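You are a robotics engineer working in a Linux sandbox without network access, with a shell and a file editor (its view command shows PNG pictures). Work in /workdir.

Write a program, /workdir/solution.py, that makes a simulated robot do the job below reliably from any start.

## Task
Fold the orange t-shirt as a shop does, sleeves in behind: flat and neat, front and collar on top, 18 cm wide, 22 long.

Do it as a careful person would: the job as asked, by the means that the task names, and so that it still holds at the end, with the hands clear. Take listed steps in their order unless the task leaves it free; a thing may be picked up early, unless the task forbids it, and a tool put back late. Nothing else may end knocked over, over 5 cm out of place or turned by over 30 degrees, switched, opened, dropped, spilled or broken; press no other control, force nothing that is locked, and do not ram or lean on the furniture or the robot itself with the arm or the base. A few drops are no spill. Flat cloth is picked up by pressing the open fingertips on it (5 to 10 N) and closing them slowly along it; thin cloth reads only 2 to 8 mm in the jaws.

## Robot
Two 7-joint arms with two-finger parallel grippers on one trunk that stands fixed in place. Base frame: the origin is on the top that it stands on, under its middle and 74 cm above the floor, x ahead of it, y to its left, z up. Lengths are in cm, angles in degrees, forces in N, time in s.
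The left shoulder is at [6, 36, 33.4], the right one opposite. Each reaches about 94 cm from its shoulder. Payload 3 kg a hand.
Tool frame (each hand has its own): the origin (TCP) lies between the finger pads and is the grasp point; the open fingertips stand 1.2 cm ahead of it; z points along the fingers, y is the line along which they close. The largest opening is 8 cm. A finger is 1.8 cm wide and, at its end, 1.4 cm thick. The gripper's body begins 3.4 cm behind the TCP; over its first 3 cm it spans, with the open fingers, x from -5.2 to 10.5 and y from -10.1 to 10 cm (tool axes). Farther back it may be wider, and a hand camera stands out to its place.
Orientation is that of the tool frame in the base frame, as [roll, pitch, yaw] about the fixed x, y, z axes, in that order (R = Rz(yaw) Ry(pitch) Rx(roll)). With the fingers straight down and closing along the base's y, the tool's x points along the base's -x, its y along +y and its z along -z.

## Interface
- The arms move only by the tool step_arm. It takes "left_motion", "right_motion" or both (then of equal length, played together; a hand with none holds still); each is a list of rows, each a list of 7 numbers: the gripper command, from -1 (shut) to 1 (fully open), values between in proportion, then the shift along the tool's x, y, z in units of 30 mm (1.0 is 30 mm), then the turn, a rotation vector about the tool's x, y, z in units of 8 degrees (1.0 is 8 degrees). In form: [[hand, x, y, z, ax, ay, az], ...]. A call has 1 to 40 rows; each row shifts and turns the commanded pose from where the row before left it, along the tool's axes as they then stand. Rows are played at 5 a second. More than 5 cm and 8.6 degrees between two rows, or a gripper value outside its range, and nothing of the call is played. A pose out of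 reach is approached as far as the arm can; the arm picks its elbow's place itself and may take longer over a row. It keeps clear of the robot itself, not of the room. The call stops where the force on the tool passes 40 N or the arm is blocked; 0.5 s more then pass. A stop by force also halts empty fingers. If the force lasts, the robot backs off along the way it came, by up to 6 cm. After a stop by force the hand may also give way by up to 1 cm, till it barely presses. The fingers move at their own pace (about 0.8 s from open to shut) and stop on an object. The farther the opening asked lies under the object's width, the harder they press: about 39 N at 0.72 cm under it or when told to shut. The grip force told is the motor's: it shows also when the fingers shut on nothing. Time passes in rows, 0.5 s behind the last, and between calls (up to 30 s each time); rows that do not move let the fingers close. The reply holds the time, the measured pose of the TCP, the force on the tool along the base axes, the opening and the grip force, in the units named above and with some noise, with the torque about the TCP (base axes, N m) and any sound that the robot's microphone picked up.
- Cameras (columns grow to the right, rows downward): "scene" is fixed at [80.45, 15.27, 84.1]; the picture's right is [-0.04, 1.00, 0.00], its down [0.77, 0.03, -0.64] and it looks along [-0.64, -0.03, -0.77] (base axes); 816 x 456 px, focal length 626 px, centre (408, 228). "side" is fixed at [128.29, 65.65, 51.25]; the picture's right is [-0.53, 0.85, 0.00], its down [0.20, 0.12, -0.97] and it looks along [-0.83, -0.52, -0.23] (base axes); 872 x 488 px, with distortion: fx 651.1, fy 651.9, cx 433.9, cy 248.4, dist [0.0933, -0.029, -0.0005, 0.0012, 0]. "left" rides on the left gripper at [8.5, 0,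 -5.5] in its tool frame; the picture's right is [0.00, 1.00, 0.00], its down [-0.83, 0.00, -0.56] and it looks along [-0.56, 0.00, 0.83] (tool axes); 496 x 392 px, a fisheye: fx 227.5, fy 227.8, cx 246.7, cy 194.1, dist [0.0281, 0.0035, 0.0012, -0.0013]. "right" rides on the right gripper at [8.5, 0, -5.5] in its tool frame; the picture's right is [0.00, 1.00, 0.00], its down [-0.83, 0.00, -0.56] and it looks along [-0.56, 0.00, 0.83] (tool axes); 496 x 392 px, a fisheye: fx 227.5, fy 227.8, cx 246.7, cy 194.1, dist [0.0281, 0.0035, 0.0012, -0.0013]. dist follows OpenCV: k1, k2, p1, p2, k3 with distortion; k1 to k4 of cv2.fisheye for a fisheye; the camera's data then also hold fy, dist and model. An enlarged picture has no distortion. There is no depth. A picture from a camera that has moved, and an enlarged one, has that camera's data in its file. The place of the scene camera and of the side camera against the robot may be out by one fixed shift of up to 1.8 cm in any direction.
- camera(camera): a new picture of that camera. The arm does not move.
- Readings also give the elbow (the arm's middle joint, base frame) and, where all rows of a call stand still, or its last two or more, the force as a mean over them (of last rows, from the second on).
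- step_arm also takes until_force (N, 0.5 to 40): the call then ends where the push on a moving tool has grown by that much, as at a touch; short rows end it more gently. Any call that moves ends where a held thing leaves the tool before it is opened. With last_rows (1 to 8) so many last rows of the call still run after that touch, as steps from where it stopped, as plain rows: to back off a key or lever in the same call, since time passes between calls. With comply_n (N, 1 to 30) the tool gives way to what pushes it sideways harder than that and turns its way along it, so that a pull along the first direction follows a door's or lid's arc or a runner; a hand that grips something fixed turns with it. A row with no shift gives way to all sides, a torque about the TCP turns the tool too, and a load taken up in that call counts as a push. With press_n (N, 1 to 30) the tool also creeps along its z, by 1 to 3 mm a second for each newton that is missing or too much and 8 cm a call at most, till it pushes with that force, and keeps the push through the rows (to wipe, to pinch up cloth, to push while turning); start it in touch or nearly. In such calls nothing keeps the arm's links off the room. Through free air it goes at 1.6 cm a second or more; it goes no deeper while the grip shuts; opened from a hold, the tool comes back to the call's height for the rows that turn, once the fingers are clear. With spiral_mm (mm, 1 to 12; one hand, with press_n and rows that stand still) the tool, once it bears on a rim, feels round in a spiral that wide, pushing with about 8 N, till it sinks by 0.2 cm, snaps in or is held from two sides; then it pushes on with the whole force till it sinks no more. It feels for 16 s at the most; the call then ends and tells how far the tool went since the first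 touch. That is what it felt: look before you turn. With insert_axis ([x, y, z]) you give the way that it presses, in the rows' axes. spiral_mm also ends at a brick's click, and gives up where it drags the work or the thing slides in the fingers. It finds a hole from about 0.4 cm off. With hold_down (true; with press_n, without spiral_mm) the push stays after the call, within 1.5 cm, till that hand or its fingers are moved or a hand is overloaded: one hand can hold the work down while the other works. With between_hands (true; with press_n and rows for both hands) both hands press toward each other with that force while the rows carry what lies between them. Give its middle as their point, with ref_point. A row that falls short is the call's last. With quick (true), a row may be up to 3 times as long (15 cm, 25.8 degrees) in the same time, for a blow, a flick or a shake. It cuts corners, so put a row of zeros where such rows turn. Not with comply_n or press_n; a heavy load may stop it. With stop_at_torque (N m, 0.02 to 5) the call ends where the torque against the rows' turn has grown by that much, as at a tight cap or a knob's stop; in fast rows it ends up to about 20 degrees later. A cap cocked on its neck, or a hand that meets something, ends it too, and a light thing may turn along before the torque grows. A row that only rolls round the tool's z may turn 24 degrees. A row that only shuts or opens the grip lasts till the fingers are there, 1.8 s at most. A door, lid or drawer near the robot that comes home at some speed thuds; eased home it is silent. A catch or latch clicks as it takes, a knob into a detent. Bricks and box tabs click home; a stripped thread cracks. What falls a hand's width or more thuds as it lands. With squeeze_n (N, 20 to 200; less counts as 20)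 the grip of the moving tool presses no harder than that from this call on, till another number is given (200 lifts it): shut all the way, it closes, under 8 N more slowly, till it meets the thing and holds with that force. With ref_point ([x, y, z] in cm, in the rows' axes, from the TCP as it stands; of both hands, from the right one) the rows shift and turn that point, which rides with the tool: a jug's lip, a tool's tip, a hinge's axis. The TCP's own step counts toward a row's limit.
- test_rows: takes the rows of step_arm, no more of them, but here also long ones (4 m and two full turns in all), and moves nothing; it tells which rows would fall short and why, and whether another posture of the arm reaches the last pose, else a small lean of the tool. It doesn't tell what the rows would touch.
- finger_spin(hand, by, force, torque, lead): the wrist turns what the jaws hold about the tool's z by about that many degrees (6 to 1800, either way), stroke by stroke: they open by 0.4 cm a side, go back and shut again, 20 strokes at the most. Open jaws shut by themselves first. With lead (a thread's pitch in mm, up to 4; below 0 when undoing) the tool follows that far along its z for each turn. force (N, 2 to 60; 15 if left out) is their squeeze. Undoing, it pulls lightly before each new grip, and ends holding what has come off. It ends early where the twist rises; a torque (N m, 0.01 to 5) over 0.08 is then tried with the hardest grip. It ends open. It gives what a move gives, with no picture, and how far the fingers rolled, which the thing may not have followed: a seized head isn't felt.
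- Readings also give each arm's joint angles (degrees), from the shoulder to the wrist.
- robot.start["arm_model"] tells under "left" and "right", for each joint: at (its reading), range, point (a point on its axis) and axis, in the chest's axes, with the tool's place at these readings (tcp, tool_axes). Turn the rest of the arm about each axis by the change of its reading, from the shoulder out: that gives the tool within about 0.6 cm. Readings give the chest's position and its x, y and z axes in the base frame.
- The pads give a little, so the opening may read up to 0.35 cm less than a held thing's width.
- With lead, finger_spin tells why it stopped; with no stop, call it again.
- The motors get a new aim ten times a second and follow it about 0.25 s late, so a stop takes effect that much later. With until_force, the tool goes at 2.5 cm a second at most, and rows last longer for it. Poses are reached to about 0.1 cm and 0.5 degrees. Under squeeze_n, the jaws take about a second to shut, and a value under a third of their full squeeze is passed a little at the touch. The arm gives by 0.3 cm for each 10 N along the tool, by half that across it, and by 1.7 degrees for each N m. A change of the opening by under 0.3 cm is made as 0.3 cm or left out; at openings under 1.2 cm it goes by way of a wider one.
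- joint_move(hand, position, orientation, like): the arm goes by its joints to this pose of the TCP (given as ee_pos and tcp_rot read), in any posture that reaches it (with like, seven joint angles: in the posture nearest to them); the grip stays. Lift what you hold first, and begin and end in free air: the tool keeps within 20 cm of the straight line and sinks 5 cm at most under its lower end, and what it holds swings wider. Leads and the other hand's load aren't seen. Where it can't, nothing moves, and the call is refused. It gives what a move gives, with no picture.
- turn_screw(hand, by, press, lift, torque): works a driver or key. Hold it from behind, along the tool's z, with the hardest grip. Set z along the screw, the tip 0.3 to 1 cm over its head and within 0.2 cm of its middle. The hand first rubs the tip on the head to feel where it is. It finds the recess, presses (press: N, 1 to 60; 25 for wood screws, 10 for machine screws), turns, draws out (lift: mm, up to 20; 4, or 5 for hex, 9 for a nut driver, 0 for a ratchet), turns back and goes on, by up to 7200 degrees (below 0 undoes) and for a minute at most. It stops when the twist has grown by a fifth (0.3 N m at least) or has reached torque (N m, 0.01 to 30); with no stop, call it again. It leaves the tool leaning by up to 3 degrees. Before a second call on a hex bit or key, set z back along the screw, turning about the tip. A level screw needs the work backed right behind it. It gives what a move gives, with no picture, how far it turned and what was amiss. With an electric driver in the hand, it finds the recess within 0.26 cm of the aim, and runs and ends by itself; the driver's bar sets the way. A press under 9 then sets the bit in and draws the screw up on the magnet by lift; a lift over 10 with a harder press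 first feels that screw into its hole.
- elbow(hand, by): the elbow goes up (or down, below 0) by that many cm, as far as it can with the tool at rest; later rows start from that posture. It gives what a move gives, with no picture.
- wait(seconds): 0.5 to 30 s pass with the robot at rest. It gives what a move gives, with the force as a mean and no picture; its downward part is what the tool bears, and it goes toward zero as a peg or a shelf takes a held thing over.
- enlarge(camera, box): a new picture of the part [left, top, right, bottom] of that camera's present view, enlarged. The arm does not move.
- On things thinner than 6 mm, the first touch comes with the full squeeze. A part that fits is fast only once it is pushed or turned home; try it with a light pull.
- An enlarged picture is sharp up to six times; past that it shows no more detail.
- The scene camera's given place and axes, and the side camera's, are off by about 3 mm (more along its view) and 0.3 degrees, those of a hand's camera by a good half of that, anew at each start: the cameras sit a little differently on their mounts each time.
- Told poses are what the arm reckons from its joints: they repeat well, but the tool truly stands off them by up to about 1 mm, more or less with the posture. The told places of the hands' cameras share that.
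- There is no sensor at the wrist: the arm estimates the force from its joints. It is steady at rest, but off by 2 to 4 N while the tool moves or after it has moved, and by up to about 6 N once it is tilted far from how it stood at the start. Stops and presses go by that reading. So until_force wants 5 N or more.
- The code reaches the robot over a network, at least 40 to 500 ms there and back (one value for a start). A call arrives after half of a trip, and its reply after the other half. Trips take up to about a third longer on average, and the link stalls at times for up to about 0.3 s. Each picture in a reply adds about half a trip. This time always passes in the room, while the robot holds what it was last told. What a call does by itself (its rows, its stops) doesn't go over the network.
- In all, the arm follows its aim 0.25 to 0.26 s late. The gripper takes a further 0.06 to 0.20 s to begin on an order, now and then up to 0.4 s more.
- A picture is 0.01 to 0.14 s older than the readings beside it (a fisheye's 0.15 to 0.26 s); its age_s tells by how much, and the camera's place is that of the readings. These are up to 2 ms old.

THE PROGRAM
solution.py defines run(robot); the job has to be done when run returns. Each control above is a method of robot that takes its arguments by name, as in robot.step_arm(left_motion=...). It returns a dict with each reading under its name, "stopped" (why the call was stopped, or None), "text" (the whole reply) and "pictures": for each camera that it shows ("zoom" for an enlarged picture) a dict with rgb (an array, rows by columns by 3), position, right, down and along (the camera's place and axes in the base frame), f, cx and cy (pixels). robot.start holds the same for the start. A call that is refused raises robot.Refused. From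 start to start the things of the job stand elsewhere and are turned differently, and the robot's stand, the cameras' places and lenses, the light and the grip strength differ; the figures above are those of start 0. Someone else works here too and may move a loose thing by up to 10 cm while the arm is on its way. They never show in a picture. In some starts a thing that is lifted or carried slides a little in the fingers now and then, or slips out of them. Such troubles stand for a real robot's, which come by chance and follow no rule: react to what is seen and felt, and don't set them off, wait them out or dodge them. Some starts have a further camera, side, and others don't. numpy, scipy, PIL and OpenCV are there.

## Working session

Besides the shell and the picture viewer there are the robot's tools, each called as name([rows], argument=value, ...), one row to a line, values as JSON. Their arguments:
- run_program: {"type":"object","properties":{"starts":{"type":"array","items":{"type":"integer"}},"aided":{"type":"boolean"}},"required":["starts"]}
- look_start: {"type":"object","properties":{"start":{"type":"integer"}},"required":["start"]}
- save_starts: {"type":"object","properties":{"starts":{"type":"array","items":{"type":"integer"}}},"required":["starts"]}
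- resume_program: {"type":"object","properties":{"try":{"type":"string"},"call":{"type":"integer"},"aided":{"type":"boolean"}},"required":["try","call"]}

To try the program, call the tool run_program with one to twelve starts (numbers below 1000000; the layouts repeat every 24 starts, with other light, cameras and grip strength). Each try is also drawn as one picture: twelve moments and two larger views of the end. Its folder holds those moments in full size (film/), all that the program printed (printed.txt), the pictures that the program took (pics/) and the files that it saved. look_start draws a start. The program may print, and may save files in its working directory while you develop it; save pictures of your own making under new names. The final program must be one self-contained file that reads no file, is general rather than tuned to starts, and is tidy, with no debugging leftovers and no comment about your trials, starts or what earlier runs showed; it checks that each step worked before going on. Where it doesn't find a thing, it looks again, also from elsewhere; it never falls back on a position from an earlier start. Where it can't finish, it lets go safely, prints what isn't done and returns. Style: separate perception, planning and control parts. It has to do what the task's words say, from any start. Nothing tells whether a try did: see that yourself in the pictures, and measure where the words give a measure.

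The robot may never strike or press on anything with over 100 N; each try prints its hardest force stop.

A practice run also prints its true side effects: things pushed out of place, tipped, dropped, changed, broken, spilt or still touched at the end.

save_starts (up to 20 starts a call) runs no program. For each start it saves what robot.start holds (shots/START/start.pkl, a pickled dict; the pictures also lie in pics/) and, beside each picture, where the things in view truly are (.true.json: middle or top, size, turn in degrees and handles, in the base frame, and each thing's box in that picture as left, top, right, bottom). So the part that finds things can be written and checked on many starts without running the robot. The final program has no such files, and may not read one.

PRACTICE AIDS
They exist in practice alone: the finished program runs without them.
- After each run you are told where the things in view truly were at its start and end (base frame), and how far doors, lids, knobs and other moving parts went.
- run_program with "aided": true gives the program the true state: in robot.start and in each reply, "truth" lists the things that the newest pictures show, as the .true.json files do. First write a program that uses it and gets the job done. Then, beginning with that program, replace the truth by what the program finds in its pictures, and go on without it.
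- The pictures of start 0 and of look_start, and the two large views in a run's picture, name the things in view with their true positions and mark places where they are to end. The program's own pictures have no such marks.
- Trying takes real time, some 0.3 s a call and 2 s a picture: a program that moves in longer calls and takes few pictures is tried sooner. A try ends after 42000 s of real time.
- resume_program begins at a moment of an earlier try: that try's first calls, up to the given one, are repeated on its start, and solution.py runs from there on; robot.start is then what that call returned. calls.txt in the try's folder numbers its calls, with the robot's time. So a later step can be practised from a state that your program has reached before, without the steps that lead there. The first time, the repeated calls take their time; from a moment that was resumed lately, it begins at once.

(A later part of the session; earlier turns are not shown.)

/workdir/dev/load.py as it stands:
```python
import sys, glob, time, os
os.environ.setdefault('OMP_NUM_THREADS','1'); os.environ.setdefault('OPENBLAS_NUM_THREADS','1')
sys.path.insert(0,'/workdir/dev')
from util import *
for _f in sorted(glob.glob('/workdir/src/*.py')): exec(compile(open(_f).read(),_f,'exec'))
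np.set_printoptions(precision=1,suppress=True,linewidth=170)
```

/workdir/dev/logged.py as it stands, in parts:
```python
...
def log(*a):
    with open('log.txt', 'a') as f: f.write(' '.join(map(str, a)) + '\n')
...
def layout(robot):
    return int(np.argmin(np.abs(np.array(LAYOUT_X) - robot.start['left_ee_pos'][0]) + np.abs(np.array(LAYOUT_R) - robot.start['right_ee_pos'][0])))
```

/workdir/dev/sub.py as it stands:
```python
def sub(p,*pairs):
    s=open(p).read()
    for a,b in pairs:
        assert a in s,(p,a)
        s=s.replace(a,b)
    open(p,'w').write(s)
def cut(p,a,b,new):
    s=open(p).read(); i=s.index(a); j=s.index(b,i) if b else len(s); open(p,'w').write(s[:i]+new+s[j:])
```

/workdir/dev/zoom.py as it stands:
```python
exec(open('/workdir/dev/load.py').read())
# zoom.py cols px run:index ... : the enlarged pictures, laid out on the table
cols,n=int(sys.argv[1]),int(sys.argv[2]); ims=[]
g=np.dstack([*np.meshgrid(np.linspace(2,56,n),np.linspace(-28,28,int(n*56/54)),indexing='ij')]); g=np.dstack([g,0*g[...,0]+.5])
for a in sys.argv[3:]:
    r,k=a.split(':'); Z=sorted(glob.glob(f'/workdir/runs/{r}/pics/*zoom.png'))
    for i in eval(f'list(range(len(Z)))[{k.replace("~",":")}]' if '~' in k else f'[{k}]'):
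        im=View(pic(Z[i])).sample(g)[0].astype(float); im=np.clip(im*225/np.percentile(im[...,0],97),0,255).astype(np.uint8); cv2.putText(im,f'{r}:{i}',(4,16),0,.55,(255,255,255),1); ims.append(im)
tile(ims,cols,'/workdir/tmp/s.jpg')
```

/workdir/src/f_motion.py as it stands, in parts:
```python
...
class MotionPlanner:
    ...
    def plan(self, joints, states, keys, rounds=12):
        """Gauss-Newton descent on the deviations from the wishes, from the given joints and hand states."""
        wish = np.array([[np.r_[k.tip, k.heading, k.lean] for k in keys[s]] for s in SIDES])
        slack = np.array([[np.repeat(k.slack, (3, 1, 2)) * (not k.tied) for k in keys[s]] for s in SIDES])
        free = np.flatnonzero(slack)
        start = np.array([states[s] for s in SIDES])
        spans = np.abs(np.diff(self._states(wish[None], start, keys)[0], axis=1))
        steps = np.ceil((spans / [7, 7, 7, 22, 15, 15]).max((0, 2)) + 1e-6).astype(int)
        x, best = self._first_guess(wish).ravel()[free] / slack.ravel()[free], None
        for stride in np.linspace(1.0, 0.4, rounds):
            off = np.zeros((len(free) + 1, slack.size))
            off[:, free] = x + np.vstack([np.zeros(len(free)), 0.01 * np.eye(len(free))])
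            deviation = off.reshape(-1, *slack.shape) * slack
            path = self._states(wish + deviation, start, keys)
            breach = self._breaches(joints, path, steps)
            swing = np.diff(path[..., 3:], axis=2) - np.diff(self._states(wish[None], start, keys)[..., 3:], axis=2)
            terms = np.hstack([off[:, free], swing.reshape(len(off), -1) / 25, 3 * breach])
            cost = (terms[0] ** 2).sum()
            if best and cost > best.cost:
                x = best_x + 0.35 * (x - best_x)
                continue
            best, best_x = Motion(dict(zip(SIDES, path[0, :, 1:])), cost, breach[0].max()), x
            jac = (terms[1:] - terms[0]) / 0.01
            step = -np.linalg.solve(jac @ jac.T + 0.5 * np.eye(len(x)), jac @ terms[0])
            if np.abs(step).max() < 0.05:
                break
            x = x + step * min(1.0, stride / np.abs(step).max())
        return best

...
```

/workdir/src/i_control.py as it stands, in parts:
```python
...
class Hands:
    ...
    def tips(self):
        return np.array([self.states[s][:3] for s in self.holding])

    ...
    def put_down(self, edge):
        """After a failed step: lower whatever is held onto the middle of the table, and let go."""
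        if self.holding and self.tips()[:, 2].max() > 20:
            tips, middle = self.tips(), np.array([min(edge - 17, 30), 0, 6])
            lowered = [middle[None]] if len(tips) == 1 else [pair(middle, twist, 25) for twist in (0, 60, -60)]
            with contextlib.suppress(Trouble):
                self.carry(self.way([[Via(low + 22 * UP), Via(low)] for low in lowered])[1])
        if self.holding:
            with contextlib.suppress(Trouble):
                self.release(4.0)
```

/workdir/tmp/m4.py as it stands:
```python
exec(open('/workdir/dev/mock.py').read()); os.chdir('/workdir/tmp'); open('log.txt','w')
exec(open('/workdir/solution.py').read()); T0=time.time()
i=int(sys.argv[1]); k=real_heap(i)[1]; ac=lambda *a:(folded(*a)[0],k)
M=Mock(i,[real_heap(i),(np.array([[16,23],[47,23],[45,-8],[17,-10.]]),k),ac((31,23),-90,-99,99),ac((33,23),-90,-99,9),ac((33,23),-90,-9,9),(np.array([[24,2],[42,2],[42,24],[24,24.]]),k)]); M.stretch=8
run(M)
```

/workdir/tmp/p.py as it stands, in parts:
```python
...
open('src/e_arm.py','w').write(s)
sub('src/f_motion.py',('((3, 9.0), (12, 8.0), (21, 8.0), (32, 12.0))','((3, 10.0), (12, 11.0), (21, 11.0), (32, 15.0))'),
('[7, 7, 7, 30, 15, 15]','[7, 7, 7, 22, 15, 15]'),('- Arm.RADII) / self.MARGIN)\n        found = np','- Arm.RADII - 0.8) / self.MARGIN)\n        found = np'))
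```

```bash
cd /workdir && python3 - <<'E'
exec(open('dev/sub.py').read())
sub('src/f_motion.py',("np.abs(step).max() < 0.05","np.abs(step).max(initial=0) < 0.05"))
sub('src/i_control.py',("for twist in (0, 60, -60)]\n","for twist in (0, 60, -60)]\n            lowered.insert(0, tips - tips.mean(0) + middle)\n"))
E
./build.sh dev/logged.py dev/x3.py && timeout 200 python3 tmp/m4.py 2; grep -v '^  \|TRUTH\|^reach\|^LOOK' tmp/log.txt | cut -c1-170 | head -24; cp src/* bak/011
```

```text
1272 solution.py
VARIANT 2 ['2.8', 'jerk', '2']
STEP hang 1
NOTE corners [23.8 10.5 12.8 -9. ] None False
WIDTH 32.60337931370041
NOTE laid None None
STEP hang 2
NOTE corners [ 17.2 -10.   44.8  -8. ] [-0.1  1. ] False
WIDTH 32.60217803128014
NOTE laid Shirt(hem=array([ 39.6, -19.5]), up=array([-0.4,  0.9]), folded=frozenset(), misfit=np.float64(1.9795719372901854)) [2.5 1.8 1. ]
STEP hang 3
NOTE corners [15.8 23.  46.2 23. ] None False
WIDTH 32.64304384866907
NOTE laid None None
STEP hang 4
NOTE corners [  9.  -11.2  37.2 -21.5] [0.3 0.9] False
WIDTH 32.197999277495654
TROUBLE step 4 failed: there is no safe way on
NOTE laid None None
STEP hang 5
STEP hang 5
STEP hang 5
STEP hang 5
STEP hang 5
STEP hang 5
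```

```bash
cd /workdir && sed -i 's/,23),-90/,-23),90/g' tmp/m4.py && timeout 200 python3 tmp/m4.py 2; grep -v '^  \|TRUTH\|^reach\|^LOOK' tmp/log.txt | cut -c1-170 | sed -n 8,22p
```

```text
WIDTH 32.60217803128014
NOTE laid Shirt(hem=array([ 31., -23.]), up=array([-0.,  1.]), folded=frozenset(), misfit=np.float64(0.13147696446418775)) [0.1 0.  0.3]
STEP fold 3
NOTE side 1 Shirt(hem=array([ 33. , -23.1]), up=array([0., 1.]), folded=frozenset({1}), misfit=np.float64(0.16236096431214347)) [6.5, 14.8, 0.0, -0.0]
STEP fold 4
NOTE side -1 Shirt(hem=array([ 33. , -23.3]), up=array([-0.,  1.]), folded=frozenset({1, -1}), misfit=np.float64(0.1492727224333914)) [0.0, -0.0, -0.0, 0.0]
STEP fold 5
NOTE final [18.3 21.3] 0.9732750692618424 False
TROUBLE over the folded shirt, 18.3 cm wide and 21.3 cm long, is not neat
STEP hang 6
NOTE corners [41.8  2.2 24.2 23. ] None False
WIDTH 32.642215412613936
NOTE laid None None
STEP hang 7
NOTE corners [41.8 24.  24.2  2. ] None False
```

run_program(starts=[24,25,26,27,28,29,30,32,34,35,36,41], aided=true)

```text
start 24: the program ran to its end; ended at 690 s after 264 calls; force stops 2, the hardest at 51 N; side effects: child tee on the floor; picture: runs/011_start24/film.png
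truly, at the start (base frame, cm): orange t-shirt middle [18.6, -0.2, 2.8], its own corners (two of the hem, then the upper outer ends) [[20.6, 6.0, 0.2], [11.8, 3.4, 0.2], [9.0, 0.4, 0.1], [27.0, 4.0, 0.1]], the middle of its top edge [16.3, -10.1, 0.2], 21% lying open
truly, at the end (base frame, cm): orange t-shirt middle [61.2, 8.0, -70.5], its own corners (two of the hem, then the upper outer ends) [[61.1, 1.5, -73.3], [58.5, -1.0, -73.3], [59.4, 17.5, -73.4], [60.0, 7.7, -72.7]], the middle of its top edge [68.5, 6.1, -71.5], 17% lying open

start 25: the program ran to its end; ended at 448 s after 185 calls; force stops 0; side effects: none; picture: runs/011_start25/film.png
truly, at the start (base frame, cm): orange t-shirt middle [22.6, -6.6, 2.8], its own corners (two of the hem, then the upper outer ends) [[19.9, -12.6, 0.2], [29.0, -11.0, 0.2], [32.1, -8.3, 0.1], [13.8, -9.9, 0.1]], the middle of its top edge [25.9, 3.0, 0.2], 20% lying open; small screen middle [33.5, -61.0, 11.3], turned -90.0 degrees
truly, at the end (base frame, cm): orange t-shirt middle [31.6, 13.7, 2.1], its own corners (two of the hem, then the upper outer ends) [[27.1, 20.5, 1.8], [37.5, 23.9, 0.5], [40.1, 4.9, 2.3], [28.8, 11.4, 6.7]], the middle of its top edge [35.4, 23.5, 3.0], 28% lying open

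start 26: the program ran to its end; ended at 635 s after 267 calls; force stops 1, the hardest at 52 N; side effects: none; picture: runs/011_start26/film.png
truly, at the start (base frame, cm): orange t-shirt middle [21.1, -0.8, 2.8], its own corners (two of the hem, then the upper outer ends) [[18.9, -6.9, 0.2], [27.8, -4.7, 0.2], [30.7, -1.9, 0.1], [12.6, -4.6, 0.1]], the middle of its top edge [23.9, 9.0, 0.2], 21% lying open; small screen middle [33.5, -61.0, 11.3], turned -90.0 degrees
truly, at the end (base frame, cm): orange t-shirt middle [16.7, -11.8, 2.0], its own corners (two of the hem, then the upper outer ends) [[10.3, 1.7, 5.8], [16.5, -1.3, 0.1], [25.5, -31.3, 1.1], [10.4, -15.7, 0.2]], the middle of its top edge [10.6, -19.1, 0.3], 32% lying open

start 27: the program ran to its end; ended at 529 s after 189 calls; force stops 1, the hardest at 55 N; side effects: none; picture: runs/011_start27/film.png
truly, at the start (base frame, cm): orange t-shirt middle [18.3, 10.7, 2.8], its own corners (two of the hem, then the upper outer ends) [[18.1, 17.2, 0.2], [10.6, 11.8, 0.2], [9.0, 8.1, 0.1], [24.8, 17.4, 0.1]], the middle of its top edge [19.4, 0.5, 0.2], 20% lying open
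truly, at the end (base frame, cm): orange t-shirt middle [38.6, -2.1, 2.4], its own corners (two of the hem, then the upper outer ends) [[35.8, 1.5, 1.3], [37.2, -3.0, 0.1], [36.0, -10.8, 5.5], [42.9, 7.5, 0.4]], the middle of its top edge [29.2, -1.7, 0.2], 21% lying open
solution.py:654: RuntimeWarning: invalid value encountered in divide
  points = points.mean(0) + (points - points.mean(0)) * span(pinches) / norm(points[0] - points[1])

start 28: the program ran to its end; ended at 81 s after 27 calls; force stops 1, the hardest at 40 N; side effects: none; picture: runs/011_start28/film.png
truly, at the start (base frame, cm): orange t-shirt middle [26.2, 4.6, 2.8], its own corners (two of the hem, then the upper outer ends) [[29.2, 10.4, 0.2], [20.1, 9.3, 0.2], [16.8, 6.8, 0.1], [35.1, 7.3, 0.1]], the middle of its top edge [22.3, -4.8, 0.2], 20% lying open
truly, at the end (base frame, cm): orange t-shirt middle [17.0, -0.6, 2.8], its own corners (two of the hem, then the upper outer ends) [[13.6, 6.3, 0.2], [14.1, 6.0, 1.2], [12.1, 4.2, 1.2], [13.2, -2.7, 0.1]], the middle of its top edge [10.0, -3.0, 5.9], 19% lying open

start 29: the program ran to its end; ended at 302 s after 121 calls; force stops 0; side effects: none; picture: runs/011_start29/film.png
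truly, at the start (base frame, cm): orange t-shirt middle [19.9, 5.1, 2.8], its own corners (two of the hem, then the upper outer ends) [[23.4, 10.7, 0.2], [14.2, 10.4, 0.2], [10.7, 8.3, 0.1], [29.0, 7.0, 0.1]], the middle of its top edge [15.1, -3.9, 0.2], 20% lying open
truly, at the end (base frame, cm): orange t-shirt middle [27.0, 2.6, 1.2], its own corners (two of the hem, then the upper outer ends) [[42.7, -8.5, 1.0], [21.2, -3.7, 4.2], [23.2, 4.8, 0.1], [30.1, 6.5, 2.6]], the middle of its top edge [20.0, 8.8, 1.6], 39% lying open

start 30: the program ran to its end; ended at 60 s after 30 calls; force stops 0; side effects: child tee on the floor; picture: runs/011_start30/film.png
truly, at the start (base frame, cm): orange t-shirt middle [18.4, 8.0, 2.8], its own corners (two of the hem, then the upper outer ends) [[19.3, 14.5, 0.2], [11.0, 10.5, 0.2], [8.8, 7.1, 0.1], [25.9, 13.5, 0.1]], the middle of its top edge [17.7, -2.1, 0.2], 20% lying open
truly, at the end (base frame, cm): orange t-shirt middle [52.1, 3.8, -71.9], its own corners (two of the hem, then the upper outer ends) [[50.4, 3.6, -70.6], [70.3, 4.9, -72.6], [53.9, -11.4, -73.3], [38.6, 10.7, -73.4]], the middle of its top edge [49.4, -7.8, -73.4], 34% lying open

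start 32: the program ran to its end; ended at 424 s after 176 calls; force stops 1, the hardest at 48 N; side effects: none; picture: runs/011_start32/film.png
truly, at the start (base frame, cm): orange t-shirt middle [20.1, 8.9, 2.8], its own corners (two of the hem, then the upper outer ends) [[24.0, 14.2, 0.2], [14.8, 14.5, 0.2], [11.2, 12.6, 0.1], [29.4, 10.2, 0.1]], the middle of its top edge [14.8, 0.2, 0.2], 20% lying open
truly, at the end (base frame, cm): orange t-shirt middle [39.7, 6.2, 1.3], its own corners (two of the hem, then the upper outer ends) [[51.8, -3.5, -6.2], [39.3, 5.5, 3.0], [40.0, 13.6, 6.9], [29.1, 6.1, 2.7]], the middle of its top edge [34.7, 19.9, 0.9], 27% lying open

start 34: the program ran to its end; ended at 664 s after 278 calls; force stops 0; side effects: none; picture: runs/011_start34/film.png
truly, at the start (base frame, cm): orange t-shirt middle [24.6, 1.8, 2.8], its own corners (two of the hem, then the upper outer ends) [[26.3, 8.1, 0.2], [17.6, 5.2, 0.2], [14.9, 2.1, 0.1], [32.8, 6.3, 0.1]], the middle of its top edge [22.7, -8.2, 0.2], 21% lying open
truly, at the end (base frame, cm): orange t-shirt middle [32.0, 9.5, 0.8], its own corners (two of the hem, then the upper outer ends) [[23.6, -12.8, 1.1], [13.0, 10.4, 0.2], [30.9, 15.3, 1.6], [45.7, -1.5, -1.2]], the middle of its top edge [39.0, 21.5, 0.2], 60% lying open

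start 35: the program ran to its end; ended at 726 s after 264 calls; force stops 0; side effects: none; picture: runs/011_start35/film.png
truly, at the start (base frame, cm): orange t-shirt middle [25.6, 4.4, 2.8], its own corners (two of the hem, then the upper outer ends) [[24.8, -2.1, 0.2], [32.9, 2.1, 0.2], [35.1, 5.5, 0.1], [18.1, -1.3, 0.1]], the middle of its top edge [26.0, 14.5, 0.2], 21% lying open
truly, at the end (base frame, cm): orange t-shirt middle [30.5, -0.1, 1.9], its own corners (two of the hem, then the upper outer ends) [[11.8, -2.2, 0.2], [13.0, 1.8, 4.3], [46.9, -2.1, 0.1], [34.0, -12.8, 0.3]], the middle of its top edge [45.7, 3.5, 0.5], 34% lying open

start 36: the program ran to its end; ended at 649 s after 231 calls; force stops 1, the hardest at 59 N; side effects: none; picture: runs/011_start36/film.png
truly, at the start (base frame, cm): orange t-shirt middle [26.7, 6.4, 2.8], its own corners (two of the hem, then the upper outer ends) [[29.7, 12.2, 0.2], [20.6, 11.1, 0.2], [17.3, 8.7, 0.1], [35.6, 9.1, 0.1]], the middle of its top edge [22.7, -3.0, 0.2], 20% lying open
truly, at the end (base frame, cm): orange t-shirt middle [38.7, 3.4, 2.3], its own corners (two of the hem, then the upper outer ends) [[33.4, 7.5, 2.3], [34.6, 11.7, 1.4], [44.7, -5.5, 4.1], [38.5, 14.6, 1.1]], the middle of its top edge [45.9, 4.5, 1.6], 22% lying open

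start 41: the program ran to its end; ended at 301 s after 117 calls; force stops 0; side effects: none; picture: runs/011_start41/film.png
truly, at the start (base frame, cm): orange t-shirt middle [22.5, 0.2, 2.8], its own corners (two of the hem, then the upper outer ends) [[20.4, -6.0, 0.2], [29.3, -3.5, 0.2], [32.1, -0.5, 0.1], [14.1, -3.9, 0.1]], the middle of its top edge [24.8, 10.1, 0.2], 21% lying open; small screen middle [33.5, -61.0, 11.3], turned -90.0 degrees
truly, at the end (base frame, cm): orange t-shirt middle [34.5, 14.0, 1.7], its own corners (two of the hem, then the upper outer ends) [[29.0, 21.9, 0.6], [46.2, 20.9, 1.4], [35.4, 12.5, 0.5], [27.6, 11.7, 2.2]], the middle of its top edge [40.1, 22.9, 0.5], 27% lying open
```

```bash
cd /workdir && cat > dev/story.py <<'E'
import sys,re,glob
# the steps of each try, one line each
for run in sorted(sum((glob.glob('/workdir/runs/'+a) for a in sys.argv[1:]),[])):
    out=''; n=T=0; w={}; closing=False
    for l in open(run+'/log.txt'):
        l=l.rstrip(); c=re.sub(r'array|np.float64|frozenset|[()]','',l); c=re.sub(r'(\d\.\d)\d+',r'\1',c); c=re.sub(r'\[ +','[',re.sub(' +',' ',c))
        if m:=re.match(r"  #(\d+) .* T=(\d+) stop=(.*)",l):
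            n,T=m[1],m[2]
            if closing==1: closing=2
        elif m:=re.match(r"      (\w) p=.* w=(\S+)",l):
            if float(m[2])<1.5 and closing<2: out+=f' {m[1]}{m[2]}'; closing=1
        elif l.startswith('VARIANT'): out+=c[7:]
        elif l.startswith('STEP'): out+=f'\n #{n} T{T} {c[5:]}'; closing=0
        elif l.startswith('reach') and l.endswith('None'): out+=' NOWAY'
        elif l.startswith('NOTE corners'): out+=' tips' if 'None' in l else ' HEM'+'^'*('True' in l)
        elif l.startswith('WIDTH'): out+=' w='+c[6:]
        elif l.startswith('NOTE laid'): out+='' if 'None' in l else ' ->'+c[c.index('misfit')+7:]
        elif l.startswith('NOTE side'): out+=' ->side'+c[9:12]+' '+c[c.index('misfit')+7:]
        elif re.match('NOTE|TROU|GUARD|\w*Error|GiveUp',l): out+=' !'+re.sub(r'TROUBLE (step \d+ failed: )?|NOTE ','',c)[:60]
    print('==',run[14:],out,'T',T)
E
python3 dev/story.py '011_start2[4-9]'
```

```text
== 011_start24  12 ['2.8', 'jerk', '2']
 #5 T22 hang 1 l0.44 r0.65 tips !an arm fell short of its goal
 #20 T1879 hang 2 !the shirt seems to have been moved
 #27 T1972 hang 3 l0.42 r0.21 tips w=27.5
 #48 T3119 hang 4 l0.23 r0.21 HEM^ w=None w=40.8 ->1.2 [0. 1. 0.5]
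 #69 T3826 hang 5 l0.75 r0.47 HEM^ w=None w=42.0 ->1.5 [6.1 3.6 0.5]
 #92 T4259 hang 6 l0.39 r0.29 tips w=None w=35.1 ->1.6 [0. 4.7 0.3]
 #113 T4932 hang 7 l0.31 r0.36 HEM^ w=None w=38.3 ->1.5 [0. 0.4 1. ]
 #135 T5636 hang 8 l0.31 r0.31 HEM^ w=None w=41.2 ->1.0 [0. 0. 1.1]
 #156 T6262 hang 9 l0.42 r0.39 tips w=30.1 ->0.8 [7.8 1.3 1.2]
 #176 T6815 hang 10 l0.39 r0.31 HEM^ w=29.1
 #195 T7337 hang 11 l0.18 r0.23 HEM w=30.6 ->0.8 [4.6 0.1 1.3]
 #213 T7752 fold 12 l0.31 r0.26 ->side 1  0.6 [5.1, 11.0, -0.9, -0.1]
 #230 T8052 fold 13 l0.31 r0.0 !there is no cloth between the fingers
 #244 T8213 fold 14 NOWAY
 #244 T8213 fold 14 l0.26 T 8478
== 011_start25  7 ['2.8', 'none', '1']
 #4 T18 hang 1 l0.52 r0.36 tips w=26.3
 #23 T1965 hang 2 l0.0 r0.65 !there is no cloth between the fingers
 #35 T2364 hang 3 l0.34 r0.3 HEM w=32.1
 #52 T3442 hang 4 l0.29 r0.39 tips w=29.1
 #71 T3939 hang 5 l0.48 r0.36 tips w=28.3
 #90 T4412 hang 6 l0.24 r0.39 tips w=28.4
 #110 T4924 hang 7 l0.4 r0.36 tips w=28.5 ->0.8 [4. 0.5 0.8]
 #126 T5429 fold 8 l0.25 r0.35 ->side 1  0.7 [7.0, 8.8, 0.4, -0.5]
 #143 T5921 fold 9 l0.29 r0.2 ->side -1 0.7 [0.9, 0.4, 0.4, 1.8]
 #158 T6207 fold 10 l0.0 !there is no cloth between the fingers
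 #170 T6340 fold 11 l0.25 !final [21.1 23.5] 0.7 True !over the folded shirt, 21.1 cm wide and 23.5 cm long, is not !GUARD T 6599
== 011_start26  6 ['2.2', 'none', '2']
 #4 T18 hang 1 l0.47 r0.0 !there is no cloth between the fingers
 #16 T912 hang 2 NOWAY
 #16 T912 hang 2 l0.32 r0.4 tips w=29.1
 #36 T2107 hang 3 l0.22 r0.32 HEM w=None w=33.2
 #56 T2947 hang 4 l0.36 r0.25 HEM w=None w=33.7
 #76 T3725 hang 5 !stopped in row 1 right hand: the force on the tool passed it
 #90 T3850 hang 6 l0.36 r0.36 tips w=None w=33.1 ->1.6 [0. 3.1 2.4]
 #110 T4314 hang 7 l0.4 r0.4 tips w=27.1
 #129 T4867 hang 8 l0.54 r0.4 tips w=28.2
 #147 T5480 hang 9 l0.32 r0.58 tips w=27.2
 #164 T5979 hang 10 l0.18 r0.0 !there is no cloth between the fingers
 #175 T6215 hang 11 l0.25 r0.22 HEM^ w=None w=34.5 ->1.7 [0. 7.4 1.3]
 #197 T6681 hang 12 l0.0 r0.0 !there is no cloth between the fingers
 #211 T6885 hang 13 l0.22 r0.29 HEM w=None w=34.6
 #232 T7246 hang 14 l0.0 r0.29 !there is no cloth between the fingers
 #245 T7488 hang 15 l0.43 r0.43 tips !there is no cloth between the fingers
 #260 T7849 hang 16 !the shirt seems to have been moved
 #267 T7906 hang 17 T 7906
== 011_start27  15 ['2.8', 'none', '1']
 #4 T15 hang 1 l0.0 r0.56 !there is no cloth between the fingers
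 #16 T1216 hang 2 NOWAY
 #16 T1216 hang 2 NOWAY
 #16 T1216 hang 2 l0.67 r0.45 tips w=24.4
 #33 T2574 hang 3 l0.39 r0.22 tips w=None w=35.1 ->1.4 [0. 0.4 2. ]
 #52 T3692 hang 4 l0.25 r0.0 !there is no cloth between the fingers
 #65 T4008 hang 5 l0.36 r0.28 HEM^ w=31.9
 #84 T4575 hang 6 l0.42 r0.31 HEM^ w=None w=34.4 ->0.9 [0. 1.2 1.7]
 #105 T5184 hang 7 l0.22 r0.28 HEM^ w=None !there is no cloth between the fingers
 #124 T5825 hang 8 l0.5 r0.73 tips w=28.9
 #142 T6526 hang 9 l0.76 r0.5 tips w=None w=37.6 ->0.6 [0. 0. 0.3]
 #162 T7365 fold 10 NOWAY
 #162 T7365 fold 10 r0.42
 #176 T7682 fold 11 NOWAY
 #176 T7682 fold 11 l0.5 ->side 1  2.5 [2.9, 2.9, 0.4, 1.2] ->side -1 2.5 [2.9, 2.9, 0.4, 1.2]
 #189 T8011 fold 12 NOWAY !over the collar is out of reach !GUARD T 8011
== 011_start28  16 ['2.8', 'none', '1']
 #4 T19 hang 1 l0.28 r0.47 tips !there is no cloth between the fingers
 #22 T2107 hang 2 NOWAY
 #22 T2107 hang 2 !stopped in row 12 right hand: the force on the tool passed i
 #27 T2154 hang 3 NOWAY
 #27 T2154 hang 3 NOWAY
 #27 T2154 hang 3 NOWAY
 #27 T2154 hang 3 NOWAY
 #27 T2154 hang 3 NOWAY T 2154
== 011_start29  21 ['2.8', 'none', '1']
 #5 T23 hang 1 l0.26 r0.65 tips w=25.9
 #26 T1996 hang 2 l0.29 r0.31 HEM w=28.1 ->1.4 [6.3 6. 0.7]
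 #43 T2531 hang 3 l0.36 r0.19 tips w=None w=35.5 ->1.3 [0. 0.1 1.4]
 #64 T3621 fold 4 l0.24 r0.22
 #81 T3893 fold 5 NOWAY
 #81 T3893 fold 5 l0.22
 #95 T4138 fold 6 NOWAY
 #95 T4138 fold 6 r0.22
 #109 T4449 fold 7 r0.36 !over a side of the shirt does not stay folded !GUARD T 4894/workdir/dev/story.py:19: SyntaxWarning: invalid escape sequence '\w'
  elif re.match('NOTE|TROU|GUARD|\w*Error|GiveUp',l): out+=' !'+re.sub(r'TROUBLE (step \d+ failed: )?|NOTE ','',c)[:60]
```

```bash
cd /workdir && python3 dev/story.py '011_start[34]*'
```

```text
== 011_start30  17 ['2.8', 'none', '2']
 #4 T18 hang 1 l0.35 r0.78 tips !there is no cloth between the fingers T 2026
== 011_start32  15 ['2.8', 'none', '1']
 #4 T18 hang 1 l0.28 r0.59 tips w=30.3
 #23 T1798 hang 2 l0.62 r0.45 tips w=29.9
 #41 T2543 hang 3 l0.34 r0.28 HEM w=27.8 ->0.6 [4.2 0.2 0.8]
 #60 T3551 fold 4 l0.31 r0.42 ->side 1  0.7 [6.0, 6.5, -1.3, 0.7]
 #77 T3828 fold 5 l0.34 r0.25 ->side -1 0.8 [-2.4, 2.7, -1.4, 0.6]
 #91 T4156 fold 6 l0.22 !final [20.7 20.6] 0.7 False !over the folded shirt, 20.7 cm wide and 20.6 cm long, is not
 #106 T4384 hang 7 l0.7 r0.53 tips !there is no cloth between the fingers
 #123 T5056 hang 8 l0.76 r0.36 tips w=None w=41.5 ->1.3 [0. 0. 0.7]
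 #146 T6234 fold 9 l0.36 ->side 1  1.1 [11.1, 6.4, -14.5, 0.9]
 #159 T6471 fold 10 l0.31 r0.28 ->side -1 0.5 [0.0, -0.1, -10.6, -2.0]
 #176 T6835 fold 11 NOWAY !over the collar is out of reach !GUARD T 6835
== 011_start34  8 ['3.0', 'jerk', '1']
 #4 T18 hang 1 l0.24 r0.24 tips w=26.9
 #22 T1616 hang 2 l0.33 r0.33 HEM w=26.9 ->1.5 [6.7 6.1 0.7]
 #40 T2421 hang 3 l0.39 r0.39 HEM w=29.5 ->1.0 [5.8 2.7 0.8]
 #60 T3452 fold 4 l0.39 r0.27 ->side 1  0.7 [6.3, 10.2, -1.3, 0.5]
 #75 T3789 fold 5 l0.45 r0.18 ->side -1 0.4 [0.4, -1.1, 0.0, -1.4]
 #92 T4224 fold 6 r0.21 !final [20.5 21. ] 0.7 True !over the folded shirt, 20.5 cm wide and 21.0 cm long, is not
 #107 T4449 hang 7 !the shirt seems to have been moved
 #115 T4556 hang 8 l0.42 r0.75 tips w=None w=45.7 ->0.9 [0. 0.8 1.7]
 #136 T5493 hang 9 l0.0 r0.45 !there is no cloth between the fingers
 #149 T5877 hang 10 l0.27 r0.48 HEM^ w=None w=44.3 ->0.9 [0. 1. 2.1]
 #171 T6719 hang 11 l0.33 r0.72 tips w=None w=32.4
 #191 T7235 hang 12 l0.27 r0.24 tips w=None w=36.9 ->1.7 [0. 0.3 0.6]
 #214 T7780 hang 13 l0.39 r0.42 HEM w=None w=34.4 ->1.6 [0. 2.5 1.6]
 #234 T8330 fold 14 NOWAY
 #234 T8330 fold 14 l0.36
 #249 T8583 fold 15 l0.39
 #264 T8811 fold 16 r0.42
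 #278 T8999 fold 17 T 8999
== 011_start35  8 ['3.0', 'jerk', '1']
 #4 T21 hang 1 l0.59 r0.14 tips w=29.3
 #22 T2474 hang 2 l0.31 r0.31 HEM^ w=25.4
 #42 T3355 hang 3 l0.38 r0.32 tips w=None w=33.8 ->1.7 [0. 7.2 0.9]
 #63 T4057 hang 4 l0.25 r0.4 HEM^ w=None w=36.6 ->1.8 [0. 3.6 0.6]
 #82 T4808 hang 5 l0.31 r0.47 tips w=None w=35.4 ->1.9 [0. 4.5 0.6]
 #103 T5433 hang 6 l0.32 r0.31 tips w=31.2
 #120 T5958 hang 7 l0.32 r0.52 tips w=29.9
 #139 T6496 hang 8 l0.43 r0.38 tips w=28.8 !there is no safe way on
 #156 T6971 hang 9 l0.61 r0.18 tips w=28.6
 #176 T7592 hang 10 l0.65 r0.4 tips w=None w=41.2
 #196 T8286 hang 11 l0.29 r0.31 HEM w=None w=36.4 ->1.8 [0. 8. 1.3]
 #217 T8730 hang 12 !the shirt seems to have been moved
 #224 T8768 hang 13 l0.34 r0.43 HEM w=None w=34.1 ->1.9 [0. 5.6 2.3]
 #245 T9288 hang 14 l0.34 r0.4 HEM^ w=None !an arm fell short of its goal
 #263 T9575 hang 15 !GUARD T 9618
== 011_start36  17 ['2.8', 'none', '2']
 #4 T21 hang 1 l0.42 r0.36 tips !there is no cloth between the fingers
 #23 T1984 hang 2 l0.27 r0.36 tips w=31.2
 #43 T3017 hang 3 l0.34 r0.25 tips w=28.1 ->1.3 [7.4 2.1 1.1]
 #59 T3642 hang 4 l0.23 r0.17 HEM w=None w=33.1 ->1.6 [0. 1.4 1.5]
 #79 T4133 hang 5 l0.36 r0.44 HEM^ w=30.5
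 #97 T4739 hang 6 l0.36 r0.65 tips w=27.1
 #116 T5325 hang 7 l0.44 r0.4 tips w=27.1
 #134 T5904 hang 8 l0.48 r0.63 tips w=29.6
 #152 T6567 hang 9 l0.21 r0.21 HEM w=None w=35.5 ->1.6 [0. 1.6 0.1]
 #171 T7361 fold 10 r0.34 ->side 1  1.0 [8.6, 9.4, -3.3, 0.5]
 #185 T7579 fold 11 l0.21 r0.27
 #200 T7968 fold 12 r0.19 ->side -1 1.1 [2.5, 2.8, -2.3, 1.4]
 #214 T8194 fold 13 l0.32 r0.44 !final [24.9 15.7] 0.6 True !over the folded shirt, 24.9 cm wide and 15.7 cm long, is not !GUARD T 8573
== 011_start41  2 ['2.8', 'jerk', '2']
 #4 T19 hang 1 l0.42 r0.27 tips w=28.1
 #21 T1933 hang 2 l0.29 r0.29 HEM^ w=26.2 ->1.8 [5.9 5.8 1.7]
 #40 T2468 hang 3 l0.34 r0.26 HEM w=28.0 ->0.9 [3.2 3.9 0.6]
 #59 T3323 fold 4 l0.3 ->side 1  0.5 [6.1, 11.7, 2.6, -0.4]
 #73 T3607 fold 5 NOWAY
 #73 T3607 fold 5 l0.16
 #86 T3849 fold 6 r0.22 ->side -1 0.4 [0.7, -0.2, 2.3, -0.3]
 #100 T4149 fold 7 l0.19 r0.27 !final [21.7 20.6] 0.8 True !over the folded shirt, 21.7 cm wide and 20.6 cm long, is not !GUARD T 4797/workdir/dev/story.py:19: SyntaxWarning: invalid escape sequence '\w'
  elif re.match('NOTE|TROU|GUARD|\w*Error|GiveUp',l): out+=' !'+re.sub(r'TROUBLE (step \d+ failed: )?|NOTE ','',c)[:60]
```

```bash
cd /workdir && sed -i "s/re.match('NOTE|/re.match(r'NOTE|/" dev/story.py
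python3 dev/zoom.py 4 380 011_start25:7,8,9,11 011_start32:3,4,5,6 011_start34:3,4,5,6 011_start41:3,4,6,7
```

```text
(no output)
```

View /workdir/tmp/s.jpg

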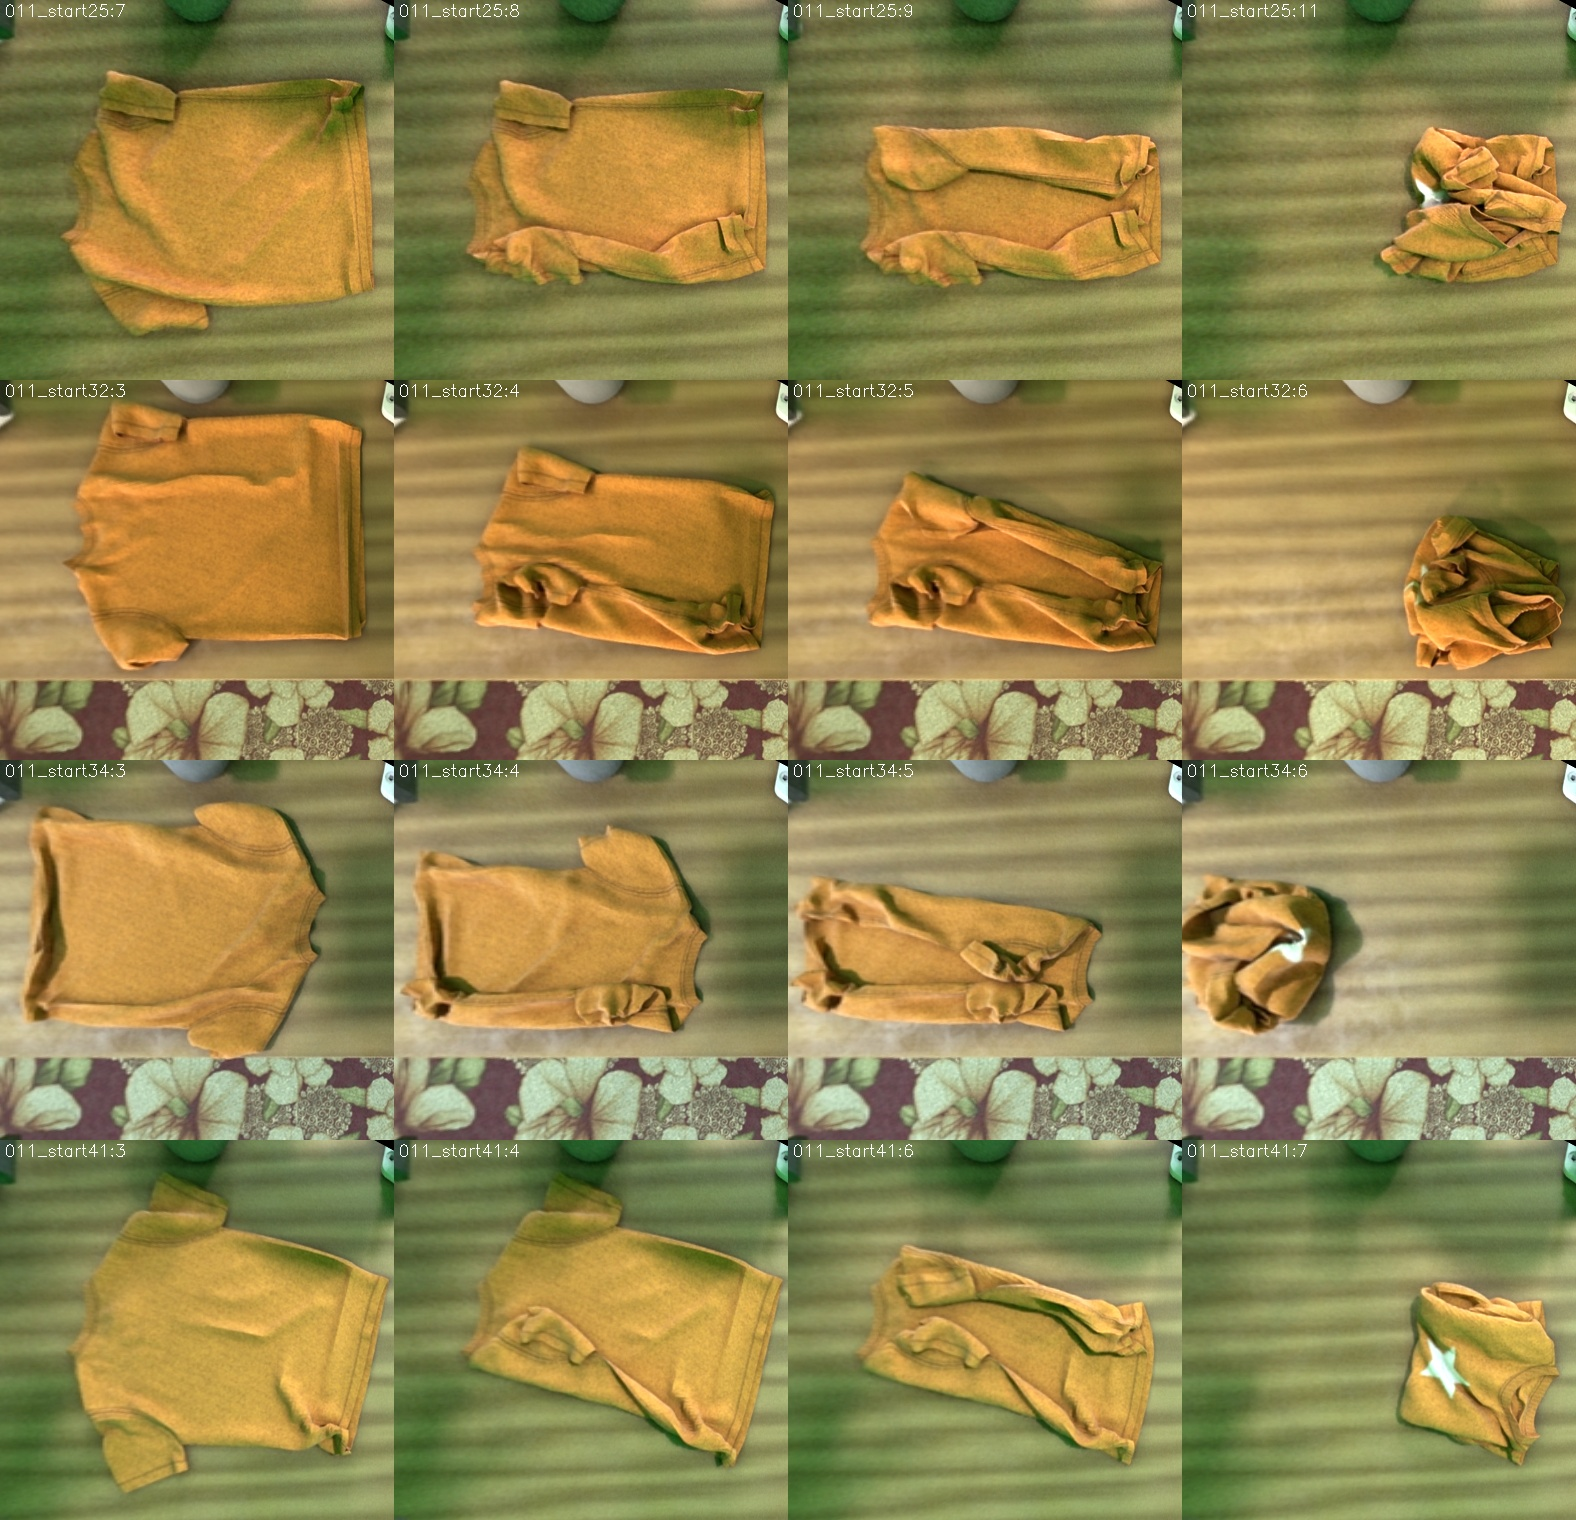

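```bash
cd /workdir && python3 dev/zoom.py 7 216 011_start25:1~7 011_start29:1 011_start29:2,3 011_start32:1,2 011_start34:1,2 011_start28:1 011_start41:1,2 011_start35:1~6 011_start36:1~8 011_start24:1,3,4,5,9,10,11 011_start26:1~5 011_start27:1~4
```

```text
(no output)
```

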